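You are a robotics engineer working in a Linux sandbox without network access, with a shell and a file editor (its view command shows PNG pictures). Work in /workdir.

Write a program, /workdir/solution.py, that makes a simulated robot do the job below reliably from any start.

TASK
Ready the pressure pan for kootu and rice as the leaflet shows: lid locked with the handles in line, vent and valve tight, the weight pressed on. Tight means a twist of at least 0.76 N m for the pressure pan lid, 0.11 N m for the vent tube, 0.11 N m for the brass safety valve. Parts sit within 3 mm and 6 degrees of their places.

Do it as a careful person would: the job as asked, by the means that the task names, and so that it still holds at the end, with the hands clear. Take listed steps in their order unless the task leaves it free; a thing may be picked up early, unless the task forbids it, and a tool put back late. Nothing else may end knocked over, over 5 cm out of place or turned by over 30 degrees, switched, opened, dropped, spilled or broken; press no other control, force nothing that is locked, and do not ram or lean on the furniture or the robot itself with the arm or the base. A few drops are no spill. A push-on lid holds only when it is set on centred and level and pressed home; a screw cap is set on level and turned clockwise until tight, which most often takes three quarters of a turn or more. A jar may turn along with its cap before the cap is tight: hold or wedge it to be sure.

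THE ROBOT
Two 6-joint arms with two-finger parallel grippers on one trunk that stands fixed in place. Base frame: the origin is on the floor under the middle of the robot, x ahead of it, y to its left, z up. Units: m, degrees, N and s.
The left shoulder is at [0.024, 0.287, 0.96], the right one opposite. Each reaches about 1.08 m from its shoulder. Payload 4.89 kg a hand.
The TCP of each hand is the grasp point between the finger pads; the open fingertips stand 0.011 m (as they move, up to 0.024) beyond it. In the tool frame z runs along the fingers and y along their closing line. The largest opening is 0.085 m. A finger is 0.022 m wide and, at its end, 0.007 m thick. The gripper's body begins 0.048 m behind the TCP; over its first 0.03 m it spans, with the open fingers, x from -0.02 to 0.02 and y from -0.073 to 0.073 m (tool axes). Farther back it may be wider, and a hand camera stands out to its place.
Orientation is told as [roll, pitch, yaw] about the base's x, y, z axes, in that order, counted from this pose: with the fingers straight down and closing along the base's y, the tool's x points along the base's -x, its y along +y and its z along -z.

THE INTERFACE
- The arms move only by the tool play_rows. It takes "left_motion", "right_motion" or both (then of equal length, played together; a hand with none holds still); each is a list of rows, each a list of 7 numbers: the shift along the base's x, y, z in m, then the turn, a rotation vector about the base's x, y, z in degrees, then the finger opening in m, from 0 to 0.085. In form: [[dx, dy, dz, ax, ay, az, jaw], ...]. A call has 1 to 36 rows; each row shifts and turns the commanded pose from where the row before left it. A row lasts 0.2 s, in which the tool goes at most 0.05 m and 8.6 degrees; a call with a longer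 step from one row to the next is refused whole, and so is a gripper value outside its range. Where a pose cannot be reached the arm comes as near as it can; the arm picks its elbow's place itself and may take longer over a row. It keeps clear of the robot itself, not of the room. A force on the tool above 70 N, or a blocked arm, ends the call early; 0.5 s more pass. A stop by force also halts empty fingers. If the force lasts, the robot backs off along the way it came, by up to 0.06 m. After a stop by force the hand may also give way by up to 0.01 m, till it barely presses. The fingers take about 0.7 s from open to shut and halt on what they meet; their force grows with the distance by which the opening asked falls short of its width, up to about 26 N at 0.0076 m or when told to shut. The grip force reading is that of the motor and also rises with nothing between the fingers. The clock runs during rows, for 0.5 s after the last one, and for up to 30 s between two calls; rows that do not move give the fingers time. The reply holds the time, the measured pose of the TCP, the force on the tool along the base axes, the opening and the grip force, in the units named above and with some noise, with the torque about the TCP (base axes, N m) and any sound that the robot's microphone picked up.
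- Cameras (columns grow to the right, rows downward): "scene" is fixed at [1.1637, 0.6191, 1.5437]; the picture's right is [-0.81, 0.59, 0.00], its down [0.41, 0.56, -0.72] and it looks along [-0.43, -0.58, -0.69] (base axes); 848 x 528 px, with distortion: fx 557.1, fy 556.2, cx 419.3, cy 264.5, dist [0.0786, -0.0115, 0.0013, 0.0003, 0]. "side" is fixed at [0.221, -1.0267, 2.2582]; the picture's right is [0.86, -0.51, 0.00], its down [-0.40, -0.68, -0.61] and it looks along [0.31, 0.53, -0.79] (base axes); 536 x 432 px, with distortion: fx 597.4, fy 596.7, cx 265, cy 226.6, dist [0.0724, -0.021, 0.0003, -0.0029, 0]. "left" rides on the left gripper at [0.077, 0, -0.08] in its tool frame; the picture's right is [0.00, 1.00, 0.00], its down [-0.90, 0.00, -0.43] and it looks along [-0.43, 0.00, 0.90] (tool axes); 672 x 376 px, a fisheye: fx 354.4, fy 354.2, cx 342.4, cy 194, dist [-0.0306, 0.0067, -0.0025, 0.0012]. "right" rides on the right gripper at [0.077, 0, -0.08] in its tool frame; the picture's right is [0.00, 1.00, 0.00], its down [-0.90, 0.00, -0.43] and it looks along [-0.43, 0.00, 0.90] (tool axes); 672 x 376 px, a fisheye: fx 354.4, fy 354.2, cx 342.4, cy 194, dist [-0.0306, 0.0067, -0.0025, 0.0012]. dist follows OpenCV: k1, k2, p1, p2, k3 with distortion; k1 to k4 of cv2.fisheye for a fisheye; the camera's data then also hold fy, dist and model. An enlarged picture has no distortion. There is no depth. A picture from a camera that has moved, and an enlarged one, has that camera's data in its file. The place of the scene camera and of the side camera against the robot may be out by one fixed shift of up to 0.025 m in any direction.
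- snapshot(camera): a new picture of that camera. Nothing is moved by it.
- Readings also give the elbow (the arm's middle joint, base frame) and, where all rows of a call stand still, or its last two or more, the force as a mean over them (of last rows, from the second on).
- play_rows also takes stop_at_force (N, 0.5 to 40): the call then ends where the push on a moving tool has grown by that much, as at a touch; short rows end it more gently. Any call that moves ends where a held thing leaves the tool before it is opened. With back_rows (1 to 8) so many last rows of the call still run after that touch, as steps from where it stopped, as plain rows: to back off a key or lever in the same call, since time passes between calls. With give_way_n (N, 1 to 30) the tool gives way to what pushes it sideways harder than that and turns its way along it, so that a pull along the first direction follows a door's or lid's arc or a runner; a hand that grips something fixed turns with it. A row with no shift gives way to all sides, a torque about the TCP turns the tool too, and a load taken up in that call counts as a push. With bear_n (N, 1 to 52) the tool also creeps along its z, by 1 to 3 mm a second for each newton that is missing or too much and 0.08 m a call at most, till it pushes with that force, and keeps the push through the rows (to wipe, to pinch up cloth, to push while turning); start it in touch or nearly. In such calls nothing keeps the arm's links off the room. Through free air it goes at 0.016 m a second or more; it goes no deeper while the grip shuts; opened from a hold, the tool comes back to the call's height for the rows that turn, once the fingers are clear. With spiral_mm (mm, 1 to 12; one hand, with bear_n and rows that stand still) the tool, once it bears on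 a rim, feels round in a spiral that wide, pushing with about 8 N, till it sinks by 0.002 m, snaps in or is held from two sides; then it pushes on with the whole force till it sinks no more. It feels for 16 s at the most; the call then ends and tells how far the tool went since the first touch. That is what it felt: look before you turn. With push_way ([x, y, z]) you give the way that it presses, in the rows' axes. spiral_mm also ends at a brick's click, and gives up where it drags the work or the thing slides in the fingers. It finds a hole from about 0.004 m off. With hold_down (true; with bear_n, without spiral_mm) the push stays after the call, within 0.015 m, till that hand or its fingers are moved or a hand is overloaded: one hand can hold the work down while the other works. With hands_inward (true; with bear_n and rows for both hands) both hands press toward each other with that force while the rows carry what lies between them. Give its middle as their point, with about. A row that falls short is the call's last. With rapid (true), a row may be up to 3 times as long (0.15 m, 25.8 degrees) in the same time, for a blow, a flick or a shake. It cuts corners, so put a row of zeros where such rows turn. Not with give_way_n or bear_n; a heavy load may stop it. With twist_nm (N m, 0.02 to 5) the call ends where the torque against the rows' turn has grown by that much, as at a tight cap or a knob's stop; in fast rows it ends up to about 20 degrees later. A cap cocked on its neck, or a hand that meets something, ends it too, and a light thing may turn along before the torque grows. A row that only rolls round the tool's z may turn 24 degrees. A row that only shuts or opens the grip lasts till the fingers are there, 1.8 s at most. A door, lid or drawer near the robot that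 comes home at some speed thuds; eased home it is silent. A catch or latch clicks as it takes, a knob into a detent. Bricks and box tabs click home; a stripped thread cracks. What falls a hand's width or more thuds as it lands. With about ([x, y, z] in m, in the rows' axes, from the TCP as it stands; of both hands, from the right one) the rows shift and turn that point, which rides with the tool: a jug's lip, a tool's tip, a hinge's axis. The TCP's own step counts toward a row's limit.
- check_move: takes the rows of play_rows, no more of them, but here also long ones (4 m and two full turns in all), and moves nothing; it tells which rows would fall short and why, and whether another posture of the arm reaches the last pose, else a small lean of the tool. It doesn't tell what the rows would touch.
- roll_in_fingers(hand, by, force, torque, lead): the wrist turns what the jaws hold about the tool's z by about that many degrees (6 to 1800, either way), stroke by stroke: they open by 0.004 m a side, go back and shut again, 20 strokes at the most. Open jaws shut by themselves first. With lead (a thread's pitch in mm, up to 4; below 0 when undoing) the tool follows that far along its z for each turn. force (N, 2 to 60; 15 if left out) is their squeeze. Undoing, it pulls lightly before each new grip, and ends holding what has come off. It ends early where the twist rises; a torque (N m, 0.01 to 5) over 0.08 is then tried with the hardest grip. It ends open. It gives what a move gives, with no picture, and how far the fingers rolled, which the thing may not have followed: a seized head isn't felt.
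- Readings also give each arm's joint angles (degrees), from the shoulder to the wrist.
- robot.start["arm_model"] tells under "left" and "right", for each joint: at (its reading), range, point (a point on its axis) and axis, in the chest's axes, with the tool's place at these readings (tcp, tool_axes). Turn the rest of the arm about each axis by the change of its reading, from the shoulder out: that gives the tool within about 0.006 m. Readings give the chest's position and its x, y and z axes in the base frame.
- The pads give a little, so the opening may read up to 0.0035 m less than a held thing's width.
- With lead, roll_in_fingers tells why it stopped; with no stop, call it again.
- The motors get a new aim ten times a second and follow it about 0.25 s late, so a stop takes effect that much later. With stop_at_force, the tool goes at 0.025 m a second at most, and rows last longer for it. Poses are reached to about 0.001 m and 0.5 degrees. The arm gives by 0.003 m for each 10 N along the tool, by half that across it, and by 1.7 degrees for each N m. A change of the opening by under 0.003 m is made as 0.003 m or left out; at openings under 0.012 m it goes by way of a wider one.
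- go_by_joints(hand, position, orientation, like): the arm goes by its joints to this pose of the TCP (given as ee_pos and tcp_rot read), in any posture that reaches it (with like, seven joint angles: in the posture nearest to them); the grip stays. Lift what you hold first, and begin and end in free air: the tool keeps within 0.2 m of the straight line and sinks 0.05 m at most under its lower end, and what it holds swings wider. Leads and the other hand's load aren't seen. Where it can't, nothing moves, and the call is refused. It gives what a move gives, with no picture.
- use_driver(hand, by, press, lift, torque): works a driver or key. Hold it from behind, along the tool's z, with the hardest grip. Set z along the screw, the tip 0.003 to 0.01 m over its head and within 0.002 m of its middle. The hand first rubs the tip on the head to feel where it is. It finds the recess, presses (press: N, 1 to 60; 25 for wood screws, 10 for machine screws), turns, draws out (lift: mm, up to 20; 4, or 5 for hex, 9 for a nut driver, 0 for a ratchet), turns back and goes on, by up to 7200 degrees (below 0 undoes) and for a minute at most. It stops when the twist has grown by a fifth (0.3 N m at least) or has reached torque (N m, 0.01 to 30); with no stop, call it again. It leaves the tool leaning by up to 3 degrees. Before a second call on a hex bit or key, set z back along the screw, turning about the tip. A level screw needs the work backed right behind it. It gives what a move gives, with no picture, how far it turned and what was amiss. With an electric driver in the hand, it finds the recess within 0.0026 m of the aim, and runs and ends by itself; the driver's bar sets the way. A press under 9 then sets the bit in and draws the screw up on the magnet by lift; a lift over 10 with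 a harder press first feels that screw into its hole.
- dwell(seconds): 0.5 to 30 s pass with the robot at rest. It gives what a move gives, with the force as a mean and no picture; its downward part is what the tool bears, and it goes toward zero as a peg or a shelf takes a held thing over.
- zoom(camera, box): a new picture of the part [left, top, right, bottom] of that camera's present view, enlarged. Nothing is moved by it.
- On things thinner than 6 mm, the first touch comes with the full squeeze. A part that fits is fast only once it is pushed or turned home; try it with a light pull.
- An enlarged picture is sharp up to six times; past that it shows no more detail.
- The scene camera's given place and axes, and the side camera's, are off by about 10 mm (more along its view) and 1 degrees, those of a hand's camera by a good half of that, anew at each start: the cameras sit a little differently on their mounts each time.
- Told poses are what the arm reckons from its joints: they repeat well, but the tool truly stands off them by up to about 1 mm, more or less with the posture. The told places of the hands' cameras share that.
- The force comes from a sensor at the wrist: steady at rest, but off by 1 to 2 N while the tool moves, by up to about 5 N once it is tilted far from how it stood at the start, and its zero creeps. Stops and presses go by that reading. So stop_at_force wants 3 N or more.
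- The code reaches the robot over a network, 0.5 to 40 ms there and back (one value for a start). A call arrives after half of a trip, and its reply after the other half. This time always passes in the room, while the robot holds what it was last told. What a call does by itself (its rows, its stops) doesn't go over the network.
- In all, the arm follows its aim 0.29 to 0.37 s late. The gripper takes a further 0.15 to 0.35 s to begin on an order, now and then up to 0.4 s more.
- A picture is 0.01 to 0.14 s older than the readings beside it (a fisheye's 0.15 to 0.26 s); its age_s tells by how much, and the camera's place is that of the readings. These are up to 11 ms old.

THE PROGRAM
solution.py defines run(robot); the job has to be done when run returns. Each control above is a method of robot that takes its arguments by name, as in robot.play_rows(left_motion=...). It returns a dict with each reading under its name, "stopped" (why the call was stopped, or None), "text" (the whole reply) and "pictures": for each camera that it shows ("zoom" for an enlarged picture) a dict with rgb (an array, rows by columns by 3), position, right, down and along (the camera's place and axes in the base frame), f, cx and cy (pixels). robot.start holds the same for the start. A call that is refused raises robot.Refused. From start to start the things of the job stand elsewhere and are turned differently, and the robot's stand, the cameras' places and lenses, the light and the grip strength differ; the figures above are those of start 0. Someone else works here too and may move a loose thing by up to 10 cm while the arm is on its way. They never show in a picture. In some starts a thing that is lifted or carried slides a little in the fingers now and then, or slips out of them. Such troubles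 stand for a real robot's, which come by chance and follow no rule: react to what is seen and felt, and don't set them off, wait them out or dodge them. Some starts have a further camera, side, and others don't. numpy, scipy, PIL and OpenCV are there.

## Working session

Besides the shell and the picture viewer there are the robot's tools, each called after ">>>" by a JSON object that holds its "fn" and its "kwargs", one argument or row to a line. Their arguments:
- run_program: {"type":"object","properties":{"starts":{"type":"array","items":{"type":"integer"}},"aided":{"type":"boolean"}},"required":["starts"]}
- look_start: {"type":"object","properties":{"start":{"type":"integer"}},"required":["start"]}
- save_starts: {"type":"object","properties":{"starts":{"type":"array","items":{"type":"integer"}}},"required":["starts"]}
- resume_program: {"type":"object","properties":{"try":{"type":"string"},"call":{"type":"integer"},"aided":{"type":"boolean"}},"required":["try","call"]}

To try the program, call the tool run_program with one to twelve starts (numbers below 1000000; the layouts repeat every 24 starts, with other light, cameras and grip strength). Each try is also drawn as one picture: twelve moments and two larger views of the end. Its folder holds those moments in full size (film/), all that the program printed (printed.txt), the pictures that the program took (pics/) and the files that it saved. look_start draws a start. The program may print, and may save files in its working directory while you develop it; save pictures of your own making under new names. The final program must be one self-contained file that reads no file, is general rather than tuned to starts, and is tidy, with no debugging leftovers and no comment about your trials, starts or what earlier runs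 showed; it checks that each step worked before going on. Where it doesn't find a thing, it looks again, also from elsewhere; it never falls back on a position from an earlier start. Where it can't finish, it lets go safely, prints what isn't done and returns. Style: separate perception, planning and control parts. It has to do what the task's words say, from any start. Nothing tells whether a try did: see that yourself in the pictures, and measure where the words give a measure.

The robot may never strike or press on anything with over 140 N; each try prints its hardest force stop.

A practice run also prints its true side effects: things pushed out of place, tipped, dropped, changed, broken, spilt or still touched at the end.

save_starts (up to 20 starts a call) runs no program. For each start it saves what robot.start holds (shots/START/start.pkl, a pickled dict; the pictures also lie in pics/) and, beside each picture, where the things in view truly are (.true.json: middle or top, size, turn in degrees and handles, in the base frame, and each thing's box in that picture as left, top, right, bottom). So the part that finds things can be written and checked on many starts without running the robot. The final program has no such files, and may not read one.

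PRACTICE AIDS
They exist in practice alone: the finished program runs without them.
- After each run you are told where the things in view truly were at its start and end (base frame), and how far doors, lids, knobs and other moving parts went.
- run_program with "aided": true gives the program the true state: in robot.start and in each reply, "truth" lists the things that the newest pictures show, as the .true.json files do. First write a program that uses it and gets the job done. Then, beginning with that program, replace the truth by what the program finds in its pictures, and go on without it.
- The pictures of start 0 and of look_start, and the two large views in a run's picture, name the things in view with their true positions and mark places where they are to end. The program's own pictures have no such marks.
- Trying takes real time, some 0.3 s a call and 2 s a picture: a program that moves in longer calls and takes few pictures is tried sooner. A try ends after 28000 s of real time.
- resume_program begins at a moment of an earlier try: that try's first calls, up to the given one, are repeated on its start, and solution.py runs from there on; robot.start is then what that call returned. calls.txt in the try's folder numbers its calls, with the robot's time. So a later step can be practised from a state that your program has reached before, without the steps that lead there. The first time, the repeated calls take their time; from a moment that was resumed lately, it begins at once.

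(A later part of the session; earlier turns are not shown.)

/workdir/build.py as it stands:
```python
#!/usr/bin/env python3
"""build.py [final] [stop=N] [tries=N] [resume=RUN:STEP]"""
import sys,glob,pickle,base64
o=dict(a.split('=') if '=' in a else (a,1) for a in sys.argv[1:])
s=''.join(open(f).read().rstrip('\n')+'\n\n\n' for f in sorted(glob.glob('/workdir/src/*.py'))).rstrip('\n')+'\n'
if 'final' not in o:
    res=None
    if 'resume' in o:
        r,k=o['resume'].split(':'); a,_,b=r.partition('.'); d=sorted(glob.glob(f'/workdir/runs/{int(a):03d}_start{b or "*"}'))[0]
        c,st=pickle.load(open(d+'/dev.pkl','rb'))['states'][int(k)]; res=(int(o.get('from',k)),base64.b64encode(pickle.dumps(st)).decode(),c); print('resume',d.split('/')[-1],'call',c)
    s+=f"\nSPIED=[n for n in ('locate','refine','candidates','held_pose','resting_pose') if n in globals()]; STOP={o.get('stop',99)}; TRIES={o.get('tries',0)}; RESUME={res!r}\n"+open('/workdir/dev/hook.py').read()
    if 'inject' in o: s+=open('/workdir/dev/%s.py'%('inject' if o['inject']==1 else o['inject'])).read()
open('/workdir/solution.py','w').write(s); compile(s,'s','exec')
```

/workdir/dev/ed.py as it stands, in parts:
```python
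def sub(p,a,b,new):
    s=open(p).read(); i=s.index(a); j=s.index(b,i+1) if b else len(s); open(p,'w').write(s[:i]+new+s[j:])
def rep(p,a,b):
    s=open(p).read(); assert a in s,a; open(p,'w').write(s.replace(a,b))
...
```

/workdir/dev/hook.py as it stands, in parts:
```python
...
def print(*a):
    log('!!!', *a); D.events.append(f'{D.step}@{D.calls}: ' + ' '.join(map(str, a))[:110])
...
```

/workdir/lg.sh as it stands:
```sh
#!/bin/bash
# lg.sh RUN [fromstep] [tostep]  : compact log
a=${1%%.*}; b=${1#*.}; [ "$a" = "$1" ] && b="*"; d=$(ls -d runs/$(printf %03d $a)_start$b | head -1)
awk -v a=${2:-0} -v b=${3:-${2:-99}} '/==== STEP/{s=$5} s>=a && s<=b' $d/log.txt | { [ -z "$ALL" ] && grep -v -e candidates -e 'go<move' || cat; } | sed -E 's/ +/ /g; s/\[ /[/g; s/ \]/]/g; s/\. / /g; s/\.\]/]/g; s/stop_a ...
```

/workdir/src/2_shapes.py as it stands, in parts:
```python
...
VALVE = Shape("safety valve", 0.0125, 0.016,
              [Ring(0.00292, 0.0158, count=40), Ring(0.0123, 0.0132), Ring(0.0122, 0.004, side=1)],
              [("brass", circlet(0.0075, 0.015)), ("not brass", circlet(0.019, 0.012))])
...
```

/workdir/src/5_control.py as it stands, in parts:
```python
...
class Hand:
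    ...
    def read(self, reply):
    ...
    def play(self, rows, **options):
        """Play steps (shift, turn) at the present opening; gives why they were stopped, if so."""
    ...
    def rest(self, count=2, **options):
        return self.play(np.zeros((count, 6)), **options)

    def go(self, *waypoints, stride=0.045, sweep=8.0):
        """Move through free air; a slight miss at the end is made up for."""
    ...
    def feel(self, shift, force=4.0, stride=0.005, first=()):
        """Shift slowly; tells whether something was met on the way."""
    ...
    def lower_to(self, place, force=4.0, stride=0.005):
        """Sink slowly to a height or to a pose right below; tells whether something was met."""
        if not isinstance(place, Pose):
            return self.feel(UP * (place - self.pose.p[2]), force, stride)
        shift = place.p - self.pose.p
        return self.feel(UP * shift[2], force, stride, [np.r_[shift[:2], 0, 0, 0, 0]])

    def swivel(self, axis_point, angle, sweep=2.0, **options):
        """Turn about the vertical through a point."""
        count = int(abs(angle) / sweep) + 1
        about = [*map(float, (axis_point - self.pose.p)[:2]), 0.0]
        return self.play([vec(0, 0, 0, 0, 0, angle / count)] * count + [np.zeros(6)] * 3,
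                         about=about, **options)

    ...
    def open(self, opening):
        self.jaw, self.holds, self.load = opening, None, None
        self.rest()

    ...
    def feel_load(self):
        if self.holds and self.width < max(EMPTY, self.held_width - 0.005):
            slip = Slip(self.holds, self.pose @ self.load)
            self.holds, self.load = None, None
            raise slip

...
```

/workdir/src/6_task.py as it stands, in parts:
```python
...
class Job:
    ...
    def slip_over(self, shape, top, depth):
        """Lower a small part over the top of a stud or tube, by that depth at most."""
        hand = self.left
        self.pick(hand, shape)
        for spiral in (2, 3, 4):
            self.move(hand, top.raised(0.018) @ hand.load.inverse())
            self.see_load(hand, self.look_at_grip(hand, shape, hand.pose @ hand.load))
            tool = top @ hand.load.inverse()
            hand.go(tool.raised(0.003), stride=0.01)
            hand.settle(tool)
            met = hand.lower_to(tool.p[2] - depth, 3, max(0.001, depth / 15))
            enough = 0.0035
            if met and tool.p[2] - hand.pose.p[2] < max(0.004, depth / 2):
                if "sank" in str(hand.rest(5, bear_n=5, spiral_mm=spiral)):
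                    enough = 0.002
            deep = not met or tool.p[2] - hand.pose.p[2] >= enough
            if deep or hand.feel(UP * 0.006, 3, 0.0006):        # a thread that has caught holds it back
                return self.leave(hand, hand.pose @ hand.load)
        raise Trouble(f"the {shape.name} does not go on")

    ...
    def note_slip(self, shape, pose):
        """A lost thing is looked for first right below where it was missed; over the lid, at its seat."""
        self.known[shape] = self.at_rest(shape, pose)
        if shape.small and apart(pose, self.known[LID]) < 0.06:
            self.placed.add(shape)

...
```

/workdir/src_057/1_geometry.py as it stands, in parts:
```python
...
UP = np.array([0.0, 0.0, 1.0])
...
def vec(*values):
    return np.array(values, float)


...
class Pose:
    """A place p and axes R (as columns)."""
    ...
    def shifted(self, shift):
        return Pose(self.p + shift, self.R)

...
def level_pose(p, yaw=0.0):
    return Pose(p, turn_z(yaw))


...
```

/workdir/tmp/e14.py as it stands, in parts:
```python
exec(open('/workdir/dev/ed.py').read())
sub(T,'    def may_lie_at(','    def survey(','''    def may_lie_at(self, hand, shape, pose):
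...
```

```bash
cd /workdir; ./lg.sh 58.506 13 13 | cut -c1-220 | head -50; cat dev/lid512.py; ls dev
```

```text
[263 598s] ==== STEP 13 the safety valve tight
[265 603s] #0 resting_pose VALVE 003_zoom [739.1 159 744.1] y-60.0 t0.0 e0.80 c0.93 dg [10.7 -5.8 0.1] err [1.1 -0 0.1] -0.0 0.3s
[267 608s] #1 refine VALVE 004_zoom [739 159 744.6] y60.0 t0.0 e0.53 c0.93 dg [-0.1 0 0.5] err [1 0 0.6] 0.0 0.1s
[267 608s] #2 locate VALVE 004_zoom [738.7 159.6 743.7] y60.0 t0.1 e0.74 c0.82 dg [-0.3 0.6 -0.9] err [0.7 0.6 -0.3] 0.0 0.1s
[268 610s] L lower_to<grasp {sf: 4.0} [739.3 158.8 770.6] [0.3 0.2 59.8] w40.3 F [-1.2 0.8 -0.4] 
[269 612s] L shut<grasp [739.3 158.8 770.6] [0.3 0.2 59.8] w24.7 F [-0.9 0.9 -0.3] => RED_WASHER[737 -69 883] y-85 t0 VALVE[739 158 744] y-92 t0
[270 614s] L go<rise [739.1 158.9 795] [0.3 0.2 59.8] w24.7 F [-0.7 0.8 -0.4] => VALVE[739 158 769] y-92 t0
[272 619s] #3 held_pose VALVE 005_zoom [788.5 -69.8 911.2] y55.2 t0.3 e0.63 c0.79 dg [-0.1 -0.4 -0] err [0.5 0.2 0.2] -0.0 0.4s
[273 621s] L go<slip_over [788.7 -69.7 922] [0.6 0.1 54.9] w24.7 F [0.5 1.1 0.1] => RED_WASHER[737 -69 883] y-86 t0 VALVE[788 -70 895] y-97 t0
[274 622s] L settle<slip_over [788.6 -69.7 921.7] [0.6 0.1 55] w24.7 F [1.4 1 0.2] => VALVE[788 -70 895] y-97 t0
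[275 624s] L settle<slip_over [788.6 -69.7 921.6] [0.6 0.1 55] w24.7 F [-0.3 0.6 -0.4] 
[276 626s] L lower_to<slip_over {sf: 3} [787.9 -69.6 915.6] [0.6 0.2 54.9] w24.7 F [-1 -0.1 -0.1] {stopped: touch} => RED_WASHER[737 -69 883] y-85 t0 VALVE[787 -70 889] y-99 t0
[277 632s] L slip_over<screw_on {bear_n: 5, spiral_mm: 2} [787.1 -68.5 915.4] [0.1 0 55] w24.7 F [-1.4 0.5 4.8] {stopped: stopped in row 5 (left hand): it sank and bears again, or is held from two sides; the commanded po
[278 634s] L open<leave [787.1 -68.5 915.4] [0.1 0 55] w33.4 F [-0.4 1 0.8] => TRIVET[737 -68 745] y-2 t0
[279 636s] L settle<screw_on [789.2 -69.6 915.8] [0.1 0 55] w33.4 F [-0.7 1.7 1] 
[280 637s] L settle<screw_on [787.5 -70 916] [0.1 0 55] w33.4 F [0 0.9 0.6] 
[281 639s] L settle<screw_on [788.3 -69.1 915.9] [0.1 0 55] w33.4 F [0.9 1.2 0.4] 
[282 714s] L screw_on<<lambda> {by: 1800, force: 30, torque: 0.18, lead: 1.25} [786.5 -68.4 911.2] [0 0.7 -82.2] w37.2 F [-0.9 1.5 0] {stopped: the twist at the wrist rose to the torque asked for, fingers rolled: 1082.0,
[283 715s] L go<rise [786.3 -68.3 936.9] [0 0.7 -82.2] w34.6 F [-0.4 1 -0.1] 
[285 720s] #4 locate VALVE 006_zoom [786.4 -68.2 884.8] y55.0 t0.0 e0.76 c0.93 dg [-1.9 1.3 1.9] err [0.4 0.8 0.8] -0.0 0.2s
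[287 723s] #5 refine VALVE 007_zoom [786.4 -68.2 884.3] y55.0 t0.0 e0.78 c0.93 dg [-0 0 1.4] err [0.4 0.8 0.3] -0.0 0.1s
[287 723s] #6 refine VALVE 007_zoom [786.4 -68.2 884.3] y55.0 t0.0 e0.78 c0.93 dg [-0 0 -1.6] err [0.4 0.8 0.3] 0.0 0.0s
[287 723s] #7 refine VALVE 007_zoom [786.2 -68.4 888.4] y55.0 t0.0 e0.33 c0.93 dg [-0.2 -0.2 -0.5] err [0.2 0.6 4.4] -0.0 0.0s
[287 723s] !!! The safety valve is down on its washer and holds 0.18 N m.
_st2 = Job.steps
def steps2(self):
    r = _st2(self)
    self.taken[LID] = level_pose([0.9016, 0.375, 0.7436], -87.8)
    self.known[PAN] = level_pose([0.7972, 0.0077, 0.740], -178.8)
    self.known[LID] = self.at_rest(LID, level_pose([0.7976, 0.0099, 0.87], -148))
    self.left.jaw = 0.0125
    return r
Job.steps = steps2
base.py
cal1.py
cal2.py
calL.npy
calR.npy
drop.py
ed.py
exp.py
held.py
hook.py
inj2.py
inj3.py
inj4.py
inject.py
lid512.py
margins.py
moved.py
off.py
peek.py
refit.py
rz.py
slid.py
slides.py
st.py
st2.py
st3.py
st4.py
st5.py
st6.py
t1.py
tab.py
truth_now.py
vw.py
x1.py
x2.py
x3.py
x4.py
x5.py
x6.py
x7.py
x_depth.py
```

```bash
cd /workdir; ./lg.sh 57.506 13 13 | cut -c1-220 | head -48
```

```text
[261 598s] ==== STEP 13 the safety valve tight
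[263 603s] #124 resting_pose VALVE 072_zoom [738.8 159.1 744.1] y-60.0 t0.0 e0.76 c0.93 dg [10.4 -5.7 0.1] err [0.8 0.1 0.1] 0.0 0.2s
[265 608s] #125 refine VALVE 073_zoom [738.7 159.1 744.5] y60.0 t0.0 e0.72 c0.93 dg [-0.1 0 0.4] err [0.7 0.1 0.5] -0.0 0.1s
[265 608s] #126 locate VALVE 073_zoom [738.9 159.5 743.8] y60.0 t0.0 e0.70 c0.82 dg [0.2 0.4 -0.7] err [0.9 0.5 -0.2] -0.0 0.1s
[266 610s] L lower_to<grasp {sf: 4.0} [738.6 158.8 770.4] [-0.1 0.4 59.7] w40.3 F [-0.5 0.3 1.1] => RED_WASHER[737 -69 883] y-86 t0
[267 612s] L shut<grasp [738.6 158.8 770.5] [-0.1 0.4 59.7] w24.7 F [-0.5 0.3 1] => VALVE[739 159 744] y-92 t0
[268 614s] L go<rise [738.5 158.7 794.9] [0.3 0.3 59.7] w24.7 F [-0.7 1 -0.3] => VALVE[739 159 769] y-92 t0
[270 618s] #127 held_pose VALVE 074_zoom [788.6 -70.3 911.4] y55.1 t0.3 e0.63 c0.79 dg [-0.2 -0.1 -0] err [-0.4 0.7 0.4] 0.0 0.3s
[271 620s] L go<slip_over [788.8 -69.4 921.9] [-0.2 0.7 54.8] w24.7 F [0 0.8 0.1] => VALVE[789 -70 895] y-97 t0
[272 622s] L settle<slip_over [788.8 -69.4 921.7] [-0.2 0.7 54.8] w24.7 F [0.2 0.6 0.1] 
[273 624s] L settle<slip_over [788 -70.3 921.1] [-0.2 0.7 54.8] w24.7 F [-0.2 0.9 -0.2] => VALVE[788 -71 895] y-97 t0
[274 625s] L settle<slip_over [787.9 -68.8 921.5] [-0.2 0.7 54.8] w24.7 F [-0.2 0.1 -0.5] => VALVE[788 -69 895] y-97 t0
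[275 627s] L settle<slip_over [788.3 -70.4 921.4] [-0.2 0.7 54.8] w24.7 F [0.6 1.1 0.9] => VALVE[788 -71 895] y-97 t0
[276 629s] L lower_to<slip_over {sf: 3} [787.6 -69.8 918.6] [-0.2 0.7 54.8] w24.7 F [-0.7 1.3 0.6] {stopped: touch} => VALVE[788 -70 892] y-97 t0
[277 646s] L slip_over<screw_on {bear_n: 5, spiral_mm: 2} [787.1 -68.8 914.8] [-0.3 0.5 54.3] w24.7 F [0.7 0.6 4] {the left tool went since the first touch: [-0.0004, 0.001, -0.0007]} => PAN[736.6 -68.2 740] y179 t0 TRIV
[278 648s] L go<rise [786.3 -68.6 915.4] [0.1 0.5 54.4] w24.7 F [2.5 -0.2 -12.6] => PAN[736.6 -67.2 739] y179 t0 TRIVET[737 -68 745] y-1 t0 CABBAGE[738 -67 791] y-92 t0 COVER[738 -68 830] y-92 t0 RED_WASHER[736 -68 884] 
[279 649s] L go<rise [785.8 -68.8 926.2] [-0.2 0.6 54.4] w25.1 F [-3.3 0.6 -19.1] => PAN[739.6 -68.2 746] y179 t3 TRIVET[741 -68 754] y-2 t3 RICE[742 -67 761] y-89 t3 CABBAGE[741 -68 800] y-92 t3 COVER[739 -68 838.5] y-9
[280 651s] !!! Trouble: the safety valve slipped out of the fingers.
[281 652s] L open<recover [788.7 -69.9 958.5] [-0.4 0.5 54.4] w12.9 F [-0.1 1.2 0] 
[282 654s] L go<rise [783.1 -66.7 998.7] [-0.4 0.5 54.4] w12.9 F [0.1 1.2 0] 
[300 687s] #176 resting_pose VALVE 083_zoom [901.5 -75.8 744] y0.0 t0.0 e0.07 c0.19 dg [17.7 7.5 -0] err [113.5 -3.8 -145] 0.0 2.6s
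[302 691s] #177 resting_pose VALVE 084_zoom [880.5 -56 744] y0.0 t0.0 e0.10 c0.03 dg [17.9 8.7 0] err [92.5 16 -145] 0.0 2.3s
[304 696s] #178 resting_pose VALVE 085_zoom [741.9 22.6 740] y0.0 t0.0 e0.11 c0.03 dg [-7.9 -4.8 -4] err [-46.1 94.6 -149] 0.0 2.6s
[306 700s] #179 resting_pose VALVE 086_zoom [867.4 -106 740] y-0.0 t0.0 e0.18 c0.38 dg [-8.8 -10 -4] err [79.4 -34 -149] -0.0 2.3s
[308 706s] #180 resting_pose VALVE 087_zoom [1033.7 389.9 744] y-0.0 t0.0 e0.07 c0.36 dg [6.2 -8.9 -0] err [245.7 461.9 -145] -0.0 2.4s
[310 713s] #181 resting_pose VALVE 088_zoom [702.8 24.8 740] y0.0 t0.0 e0.15 c0.31 dg [4.8 -1.5 -4] err [-85.2 96.8 -149] 0.0 2.0s
[312 719s] #182 resting_pose VALVE 089_zoom [1031.6 318.6 744] y-0.0 t0.0 e0.09 c0.37 dg [7.7 -4.5 0] err [243.6 390.6 -145] -0.0 2.3s
[314 724s] #183 resting_pose VALVE 090_zoom [747.9 18 744] y-0.0 t0.0 e0.14 c0.03 dg [5.9 -15.4 0] err [-40.1 90 -145] 0.0 2.0s
[316 728s] #184 resting_pose VALVE 091_zoom [687.9 26.7 744] y0.0 t0.0 e0.12 c0.47 dg [-13.6 0 0] err [-100.1 98.7 -145] 0.0 2.1s
[316 728s] !!! Trouble: the safety valve was not found.
[317 732s] L go<rise [764.2 26.9 949.4] [0 0 0] w85.1 F [-0.6 0.5 -0.6] => RED_WASHER[738 -70 883] y-86 t0
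[321 738s] #191 resting_pose VALVE 093_zoom [883.6 -46.3 744] y0.0 t0.0 e0.07 c0.14 dg [17.5 17.4 0] err [95.6 25.7 -145] 0.0 2.0s
[323 742s] #192 resting_pose VALVE 094_zoom [856.2 -55.4 740] y0.0 t0.0 e0.11 c0.03 dg [-4.6 9.1 -4] err [68.2 16.6 -149] 0.0 2.1s
[325 746s] #193 resting_pose VALVE 095_zoom [892.2 -45.5 740] y0.0 t0.0 e0.06 c0.36 dg [1.6 16.5 -4] err [104.2 26.5 -149] 0.0 2.2s
[341 777s] #236 resting_pose VALVE 103_zoom [761.9 26.2 740] y0.0 t0.0 e0.13 c0.05 dg [15.1 -7.8 -4] err [-26.1 98.2 -149] 0.0 2.4s
[343 782s] #237 resting_pose VALVE 104_zoom [909.7 -92.4 740] y0.0 t0.0 e0.07 c0.28 dg [8.8 -16.6 -4] err [121.7 -20.4 -149] 0.0 1.9s
[345 785s] #238 resting_pose VALVE 105_zoom [863.1 -104.7 744] y-0.0 t0.0 e0.18 c0.38 dg [-11.7 -9.6 0] err [75.1 -32.7 -145] -0.0 2.1s
[347 789s] #239 resting_pose VALVE 106_zoom [898.7 -103.3 744] y0.0 t0.0 e0.09 c0.15 dg [18.2 -14.7 -0] err [110.7 -31.3 -145] 0.0 2.1s
[349 793s] #240 resting_pose VALVE 107_zoom [873.8 -47.3 740] y0.0 t0.0 e0.10 c0.03 dg [12.3 13.2 -4] err [85.8 24.7 -149] 0.0 2.0s
[351 797s] #241 resting_pose VALVE 108_zoom [701.6 33.1 744] y0.0 t0.0 e0.13 c0.37 dg [10.3 9 -0] err [-86.4 105.1 -145] 0.0 2.0s
[353 802s] #242 resting_pose VALVE 109_zoom [895.9 -50.8 740] y-0.0 t0.0 e0.07 c0.34 dg [3.1 13.3 -4] err [107.9 21.2 -149] -0.0 2.2s
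[355 805s] #243 resting_pose VALVE 110_zoom [786.2 22 744] y-0.0 t0.0 e0.12 c0.15 dg [15 -1.4 0] err [-1.8 94 -145] -0.0 2.3s
[355 805s] !!! Trouble: the safety valve was not found.
[356 810s] L go<rise [833.5 23.3 945.9] [0 0 0] w85.1 F [-0.3 1 0.1] 
[358 812s] #244 resting_pose VALVE 111_zoom [883.5 -49.1 744] y0.0 t0.0 e0.07 c0.15 dg [17.5 14.6 0] err [95.5 22.9 -145] 0.0 2.0s
[364 824s] RICE[743 -71 752] y-90 t0
[376 847s] #293 resting_pose VALVE 120_zoom [861.1 -106.2 744] y-0.0 t0.0 e0.19 c0.38 dg [-12.1 -12.9 0] err [74.1 -34.2 -145] -0.0 2.3s
[378 853s] #294 resting_pose VALVE 121_zoom [1031.3 316.5 744] y-0.0 t0.0 e0.08 c0.36 dg [6.5 -12 0] err [244.3 388.5 -145] -0.0 2.9s
```

```bash
cd /workdir; cat > dev/valve506.py <<'EOF'

_st2 = Job.steps
def steps2(self):
    r = _st2(self)
    self.taken[VALVE] = level_pose([0.7387, 0.1591, 0.744], 60)
    self.note_slip(VALVE, level_pose([0.7887, -0.0699, 0.93], 55))
    self.left.jaw = 0.0129
    return r
Job.steps = steps2
EOF
./build.py resume=57.506:13 inject=valve506
```

```text
resume 057_start506 call 261
```

>>> {"fn": "resume_program", "kwargs": {
  "try": "057_start506",
  "call": 282,
  "aided": true
}}

```text
start 506: the program ran to its end; ended at 855 s after 43 calls; force stops 0; side effects: none; picture: runs/059_start506/film.png
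truly, at the start (base frame, m): pressure pan middle [0.85, -0.104, 0.796], turned 179.0 degrees; lifting trivet middle [0.763, -0.316, 0.794], turned -90.0 degrees; rice pan middle [0.753, -0.514, 0.766], turned -90.0 degrees; cabbage pan middle [0.936, -0.334, 0.766], turned -90.0 degrees; flat pan cover middle [0.926, -0.514, 0.755], turned -90.0 degrees; red washer middle [0.745, 0.365, 0.754], turned -92.0 degrees; black washer middle [0.741, 0.225, 0.754], turned -92.0 degrees; pressure pan lid middle [0.901, 0.221, 0.769], turned -92.0 degrees; vent tube middle [0.743, 0.295, 0.765], turned -92.0 degrees; brass safety valve middle [0.739, 0.155, 0.752], turned -92.0 degrees; small whistle weight middle [0.737, 0.085, 0.767], turned -92.0 degrees; teal tray middle [0.841, -0.414, 0.746], turned -90.0 degrees
truly, at the end (base frame, m): pressure pan middle [0.845, -0.101, 0.796], turned 179.0 degrees; red washer middle [0.912, -0.103, 0.884], turned -85.0 degrees; black washer middle [0.962, -0.103, 0.883], turned -61.0 degrees; pressure pan lid middle [0.848, -0.101, 0.87], turned 179.0 degrees; vent tube middle [0.912, -0.102, 0.906], turned -68.0 degrees; brass safety valve middle [0.962, -0.103, 0.892], turned -163.0 degrees; small whistle weight middle [0.912, -0.102, 0.928], turned 39.0 degrees
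13@277: The safety valve is down on its washer and holds 0.18 N m.
15@304: The pressure pan is ready. | calls 304 pics 9 666s
```

```bash
cd /workdir; cat > dev/pull506.py <<'EOF'

def steps2(self):
    _st2(self)
    def pull():
        h = self.left; h.jaw = 0.0; h.holds, h.load, h.held_width = VALVE, Pose([0,0,0.026]), h.width
        print('before', h.pose.p, h.force)
        print('caught', h.feel(UP * 0.006, 3, 0.0006), h.pose.p, h.force)
        h.rest(3); print(h.pose.p, h.force)
    return [("pull", self.left, pull)]
_st2 = Job.steps
Job.steps = steps2
EOF
./build.py resume=57.506:13 inject=pull506
```

```text
resume 057_start506 call 261
```

>>> {"fn": "resume_program", "kwargs": {
  "try": "057_start506",
  "call": 277,
  "aided": true
}}

```text
start 506: the program ran to its end; ended at 649 s after 4 calls; force stops 0; side effects: small cooker is still touched; safety valve is still touched; picture: runs/060_start506/film.png
truly, at the start (base frame, m): pressure pan middle [0.85, -0.104, 0.796], turned 179.0 degrees; lifting trivet middle [0.763, -0.316, 0.794], turned -90.0 degrees; rice pan middle [0.753, -0.514, 0.766], turned -90.0 degrees; cabbage pan middle [0.936, -0.334, 0.766], turned -90.0 degrees; flat pan cover middle [0.926, -0.514, 0.755], turned -90.0 degrees; red washer middle [0.745, 0.365, 0.754], turned -92.0 degrees; black washer middle [0.741, 0.225, 0.754], turned -92.0 degrees; pressure pan lid middle [0.901, 0.221, 0.769], turned -92.0 degrees; vent tube middle [0.743, 0.295, 0.765], turned -92.0 degrees; brass safety valve middle [0.739, 0.155, 0.752], turned -92.0 degrees; small whistle weight middle [0.737, 0.085, 0.767], turned -92.0 degrees; teal tray middle [0.841, -0.414, 0.746], turned -90.0 degrees
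truly, at the end (base frame, m): pressure pan middle [0.67, -0.067, 0.796], turned 179.0 degrees; red washer middle [0.737, -0.068, 0.884], turned -85.0 degrees; black washer middle [0.787, -0.069, 0.883], turned -57.0 degrees; pressure pan lid middle [0.672, -0.067, 0.87], turned 179.0 degrees; vent tube middle [0.737, -0.068, 0.906], turned -69.0 degrees; brass safety valve middle [0.787, -0.069, 0.897], turned -100.0 degrees; small whistle weight middle [0.736, 0.089, 0.767], turned -92.0 degrees; teal tray middle [0.851, 0.225, 0.748], turned -92.0 degrees; leaflet middle [1.165, -0.103, 0.873], turned -92.0 degrees; teal tray middle [0.841, -0.414, 0.746], turned -90.0 degrees
13@263: before [ 0.8 -0.1  0.9] [0.7 0.6 4. ]
13@264: caught True [ 0.8 -0.1  0.9] [ 3.6 -0.9  1.4]
13@265: [ 0.8 -0.1  0.9] [ 3.  -0.5  1.3]
13@265: The pressure pan is ready. | calls 265 pics 2 11s
```

```bash
cd /workdir; cat runs/060_start506/log.txt | cut -c1-250; cat dev/ed.py; python3 - <<'EOF'
exec(open('dev/ed.py').read())
rep(T,"""            if deep or hand.feel(UP * 0.006, 3, 0.0006):        # a thread that has caught holds it back
""","""            if deep or hand.tug():                  # a thread that has caught holds it back
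""")
rep(C,"""    def swivel(self""",'''    def tug(self):
        """Take the push off the held thing and pull lightly; tells whether it is held back."""
        return self.feel(UP * 0.006, 4 + max(self.force[2], 0), 0.0006)

    def swivel(self''')
EOF
sed -i 's/h.feel(UP \* 0.006, 3, 0.0006)/h.tug()/; s/h.pose.p,/h.pose.p*1000,/g' dev/pull506.py; ./build.py resume=57.506:13 inject=pull506
```

```text
[263 646s] ==== STEP 13 the safety valve tight
[263 646s] !!! before [ 0.8 -0.1  0.9] [0.7 0.6 4. ]
[264 648s] L pull<attempt {'stop_at_force': 3} [786.9 -68.8 914.8] [-0.4  0.4 54.4] w24.7 F [ 3.6 -0.9  1.4] T [-0.23, -0.08, -0.01] {'stopped': 'touch'} => RED_WASHER[737. -68. 883.] y-85 t0
[264 648s] !!! caught True [ 0.8 -0.1  0.9] [ 3.6 -0.9  1.4]
[265 649s] L pull<attempt  [786.9 -68.9 914.8] [-0.3  0.5 54.4] w24.7 F [ 3.  -0.5  1.3] T [-0.28, -0.12, -0.01]   
[265 649s] !!! [ 0.8 -0.1  0.9] [ 3.  -0.5  1.3]
[265 649s] !!! The pressure pan is ready.
def sub(p,a,b,new):
    s=open(p).read(); i=s.index(a); j=s.index(b,i+1) if b else len(s); open(p,'w').write(s[:i]+new+s[j:])
def rep(p,a,b):
    s=open(p).read(); assert a in s,a; open(p,'w').write(s.replace(a,b))
G,S,P,PL,C,T=['/workdir/src/'+x+'.py' for x in ('1_geometry','2_shapes','3_perception','4_planning','5_control','6_task')]
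H='/workdir/dev/hook.py'
resume 057_start506 call 261
```

>>> {"fn": "resume_program", "kwargs": {
  "try": "057_start506",
  "call": 277,
  "aided": true
}}

```text
start 506: the program ran to its end; ended at 653 s after 5 calls; force stops 0; side effects: small cooker is still touched; safety valve is still touched; vent washer does not stay where it was left; small cooker does not stay where it was left; cooker trivet does not stay where it was left; cooker cover does not stay where it was left; picture: runs/061_start506/film.png
truly, at the start (base frame, m): pressure pan middle [0.85, -0.104, 0.796], turned 179.0 degrees; lifting trivet middle [0.763, -0.316, 0.794], turned -90.0 degrees; rice pan middle [0.753, -0.514, 0.766], turned -90.0 degrees; cabbage pan middle [0.936, -0.334, 0.766], turned -90.0 degrees; flat pan cover middle [0.926, -0.514, 0.755], turned -90.0 degrees; red washer middle [0.745, 0.365, 0.754], turned -92.0 degrees; black washer middle [0.741, 0.225, 0.754], turned -92.0 degrees; pressure pan lid middle [0.901, 0.221, 0.769], turned -92.0 degrees; vent tube middle [0.743, 0.295, 0.765], turned -92.0 degrees; brass safety valve middle [0.739, 0.155, 0.752], turned -92.0 degrees; small whistle weight middle [0.737, 0.085, 0.767], turned -92.0 degrees; teal tray middle [0.841, -0.414, 0.746], turned -90.0 degrees
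truly, at the end (base frame, m): pressure pan middle [0.678, -0.067, 0.812], turned 179.0 degrees; red washer middle [0.736, -0.069, 0.907], turned -85.0 degrees; black washer middle [0.786, -0.07, 0.911], turned -57.0 degrees; pressure pan lid middle [0.673, -0.067, 0.885], turned 179.0 degrees; vent tube middle [0.734, -0.069, 0.928], turned -69.0 degrees; brass safety valve middle [0.784, -0.07, 0.924], turned -102.0 degrees; small whistle weight middle [0.736, 0.089, 0.767], turned -92.0 degrees; teal tray middle [0.851, 0.225, 0.748], turned -92.0 degrees; leaflet middle [1.165, -0.103, 0.873], turned -92.0 degrees; teal tray middle [0.841, -0.414, 0.746], turned -90.0 degrees
13@263: before [787.  -69.  914.8] [0.7 0.6 4. ]
13@264: Trouble: the left hand cannot reach there.
^^^^^^
  File "solution.py", line 2035, in attempt
    log('==== STEP', D.step, _steps(self)[D.step][0]); return _attempt(self, *a, **({'tries': TRIES} if TRIES else {}))
                                                              ~~~~~~~~^^^^^^^^^^^^^^^^^^^^^^^^^^^^^^^^^^^^^^^^^^^^^^^^^
  File "solution.py", line 1908, in attempt
    self.recover(hand)
    ~~~~~~~~~~~~^^^^^^
  File "solution.py", line 1883, in recover
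    return self.put_back(hand)
           ~~~~~~~~~~~~~^^^^^^
  File "solution.py", line 1481, in put_back
    self.put_down(hand, self.taken[hand.holds], GRIPS[hand.holds])
                        ~~~~~~~~~~^^^^^^^^^^^^
KeyError: <<run_path>.Shape object at 0x7fa5d46b1f40>
 | calls 266 pics 2 23s
```

```bash
cd /workdir; cat runs/061_start506/log.txt | cut -c1-330 | head -8
```

```text
[263 646s] ==== STEP 13 the safety valve tight
[263 646s] !!! before [787.  -69.  914.8] [0.7 0.6 4. ]
[264 649s] L tug<pull {'stop_at_force': np.float64(8.05)} [786.9 -68.8 914.8] [-0.3  0.5 54.4] w24.7 F [ 2.9 -0.3 -3.2] T [-0.35, -0.23, 0.0]  => RED_WASHER[737. -68. 883.] y-85 t0 BLACK_WASHER[786. -69. 883.] y-57 t0
[264 649s] !!! Trouble: the left hand cannot reach there.
[265 651s] L go<rise  [783.9 -69.3 936.6] [ 0.4  0.8 54.3] w25.1 F [ -5.4   0.1 -20.5] T [-0.31, -0.06, 0.0]  => PAN[741.6 -69.3 752. ] y178 t5 RED_WASHER[735. -69. 900.] y-85 t5 BLACK_WASHER[784. -70. 903.] y-57 t5 LID[736.5 -68.1 857. ] y179 t5 VENT[733. -69. 902.] y-69 t5 VALVE[783. -70. 910.] y-102 t5
[266 653s] L go<rise  [784.6 -69.3 942.7] [ 0.   0.7 54.2] w25.1 F [-12.9   0.1 -23. ] T [-0.29, -0.04, 0.01]  => PAN[744.6 -68.2 756. ] y179 t6 RED_WASHER[736. -69. 906.] y-85 t6 BLACK_WASHER[786. -70. 910.] y-57 t6 LID[737.5 -68.1 860. ] y179 t6 VENT[734. -69. 907.] y-69 t6 VALVE[784. -70. 916.] y-102 t6
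[266 653s] Traceback (most recent call last):
  File "solution.py", line 1903, in attempt
```

```bash
cd /workdir; python3 - <<'EOF'
exec(open('dev/ed.py').read())
sub(C,"    def tug(self)","    def swivel(self",'''    def tug(self):
        """Pull lightly on the held thing; tells whether it is held back, and if so, eases off again."""
        before, step = self.pose.p[2], vec(0, 0, 0.001, 0, 0, 0)
        self.play([step] * 8 + [np.zeros(6)] * 2)
        self.feel_load()
        held_back = self.pose.p[2] - before < 0.002
        if held_back:
            self.play([-step] * 6)
        return held_back

''')
EOF
cat > dev/pull506.py <<'EOF'

def steps2(self):
    _st2(self)
    def pull():
        h = self.left; h.jaw = 0.0; h.holds, h.load, h.held_width = VALVE, Pose([0,0,0.026]), h.width
        if h.pose.p[2] > 0.92:
            h.go(h.pose.shifted([0.005,0,0.002])); h.lower_to(0.91,3,0.001); h.rest(5,bear_n=5)
        print('before', h.pose.p*1000, h.force)
        c = h.tug()
        print('caught', c, h.pose.p*1000, h.force)
        if c: h.open(0.034)
        h.rest(3); print(h.pose.p*1000, h.force)
    return [("pull", self.left, pull)]
_st2 = Job.steps
Job.steps = steps2
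EOF
./build.py resume=57.506:13 inject=pull506
```

```text
resume 057_start506 call 261
```

>>> {"fn": "resume_program", "kwargs": {
  "try": "057_start506",
  "call": 277,
  "aided": true
}}

```text
start 506: the program ran to its end; ended at 654 s after 6 calls; force stops 0; side effects: small cooker is still touched; picture: runs/062_start506/film.png
truly, at the start (base frame, m): pressure pan middle [0.85, -0.104, 0.796], turned 179.0 degrees; lifting trivet middle [0.763, -0.316, 0.794], turned -90.0 degrees; rice pan middle [0.753, -0.514, 0.766], turned -90.0 degrees; cabbage pan middle [0.936, -0.334, 0.766], turned -90.0 degrees; flat pan cover middle [0.926, -0.514, 0.755], turned -90.0 degrees; red washer middle [0.745, 0.365, 0.754], turned -92.0 degrees; black washer middle [0.741, 0.225, 0.754], turned -92.0 degrees; pressure pan lid middle [0.901, 0.221, 0.769], turned -92.0 degrees; vent tube middle [0.743, 0.295, 0.765], turned -92.0 degrees; brass safety valve middle [0.739, 0.155, 0.752], turned -92.0 degrees; small whistle weight middle [0.737, 0.085, 0.767], turned -92.0 degrees; teal tray middle [0.841, -0.414, 0.746], turned -90.0 degrees
truly, at the end (base frame, m): pressure pan middle [0.67, -0.067, 0.796], turned 179.0 degrees; red washer middle [0.737, -0.068, 0.884], turned -85.0 degrees; black washer middle [0.786, -0.069, 0.883], turned -57.0 degrees; pressure pan lid middle [0.672, -0.067, 0.87], turned 179.0 degrees; vent tube middle [0.737, -0.068, 0.906], turned -69.0 degrees; brass safety valve middle [0.787, -0.069, 0.897], turned -100.0 degrees; small whistle weight middle [0.736, 0.089, 0.767], turned -92.0 degrees; teal tray middle [0.851, 0.225, 0.748], turned -92.0 degrees; leaflet middle [1.165, -0.103, 0.873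], turned -92.0 degrees; teal tray middle [0.841, -0.414, 0.746], turned -90.0 degrees
13@263: before [787.  -69.  914.8] [0.7 0.6 4. ]
13@265: caught True [786.9 -68.8 914.8] [ 2.1 -0.5  1.6]
13@267: [785.7 -68.3 912.9] [0.1 0.8 0.7]
13@267: The pressure pan is ready. | calls 267 pics 2 24s
```

>>> {"fn": "resume_program", "kwargs": {
  "try": "057_start506",
  "call": 275,
  "aided": true
}}

```text
start 506: the program ran to its end; ended at 636 s after 7 calls; force stops 0; side effects: small cooker is still touched; safety valve is still touched; picture: runs/063_start506/film.png
truly, at the start (base frame, m): pressure pan middle [0.85, -0.104, 0.796], turned 179.0 degrees; lifting trivet middle [0.763, -0.316, 0.794], turned -90.0 degrees; rice pan middle [0.753, -0.514, 0.766], turned -90.0 degrees; cabbage pan middle [0.936, -0.334, 0.766], turned -90.0 degrees; flat pan cover middle [0.926, -0.514, 0.755], turned -90.0 degrees; red washer middle [0.745, 0.365, 0.754], turned -92.0 degrees; black washer middle [0.741, 0.225, 0.754], turned -92.0 degrees; pressure pan lid middle [0.901, 0.221, 0.769], turned -92.0 degrees; vent tube middle [0.743, 0.295, 0.765], turned -92.0 degrees; brass safety valve middle [0.739, 0.155, 0.752], turned -92.0 degrees; small whistle weight middle [0.737, 0.085, 0.767], turned -92.0 degrees; teal tray middle [0.841, -0.414, 0.746], turned -90.0 degrees
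truly, at the end (base frame, m): pressure pan middle [0.67, -0.067, 0.796], turned 178.0 degrees; red washer middle [0.737, -0.069, 0.884], turned -86.0 degrees; black washer middle [0.787, -0.07, 0.883], turned -57.0 degrees; pressure pan lid middle [0.672, -0.068, 0.87], turned 179.0 degrees; vent tube middle [0.737, -0.069, 0.906], turned -69.0 degrees; brass safety valve middle [0.793, -0.07, 0.907], turned -97.0 degrees; small whistle weight middle [0.736, 0.089, 0.767], turned -92.0 degrees; teal tray middle [0.851, 0.225, 0.748], turned -92.0 degrees; leaflet middle [1.165, -0.103, 0.873], turned -92.0 degrees; teal tray middle [0.841, -0.414, 0.746], turned -90.0 degrees
13@266: before [793.3 -70.  919.8] [-0.4  0.5  4. ]
13@267: caught False [793.2 -69.6 925.5] [ 0.5  0.3 -0.4]
13@268: [793.2 -69.6 925.5] [ 0.5  0.2 -0.5]
13@268: The pressure pan is ready. | calls 268 pics 2 28s
```

```bash
cd /workdir; sed -i 's/self.play(\[-step\] \* 6)/self.play([-step] * 4)/' src/5_control.py; ./build.py final; rm -rf src_064; cp -r src src_064; cp solution.py tmp/solution_064.py; wc solution.py; awk 'length>112' solution.py | head; python3 -m pyflakes solution.py 2>&1 | head
```

```text
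 1942 10812 93411 solution.py
python3.13: No module named pyflakes
```

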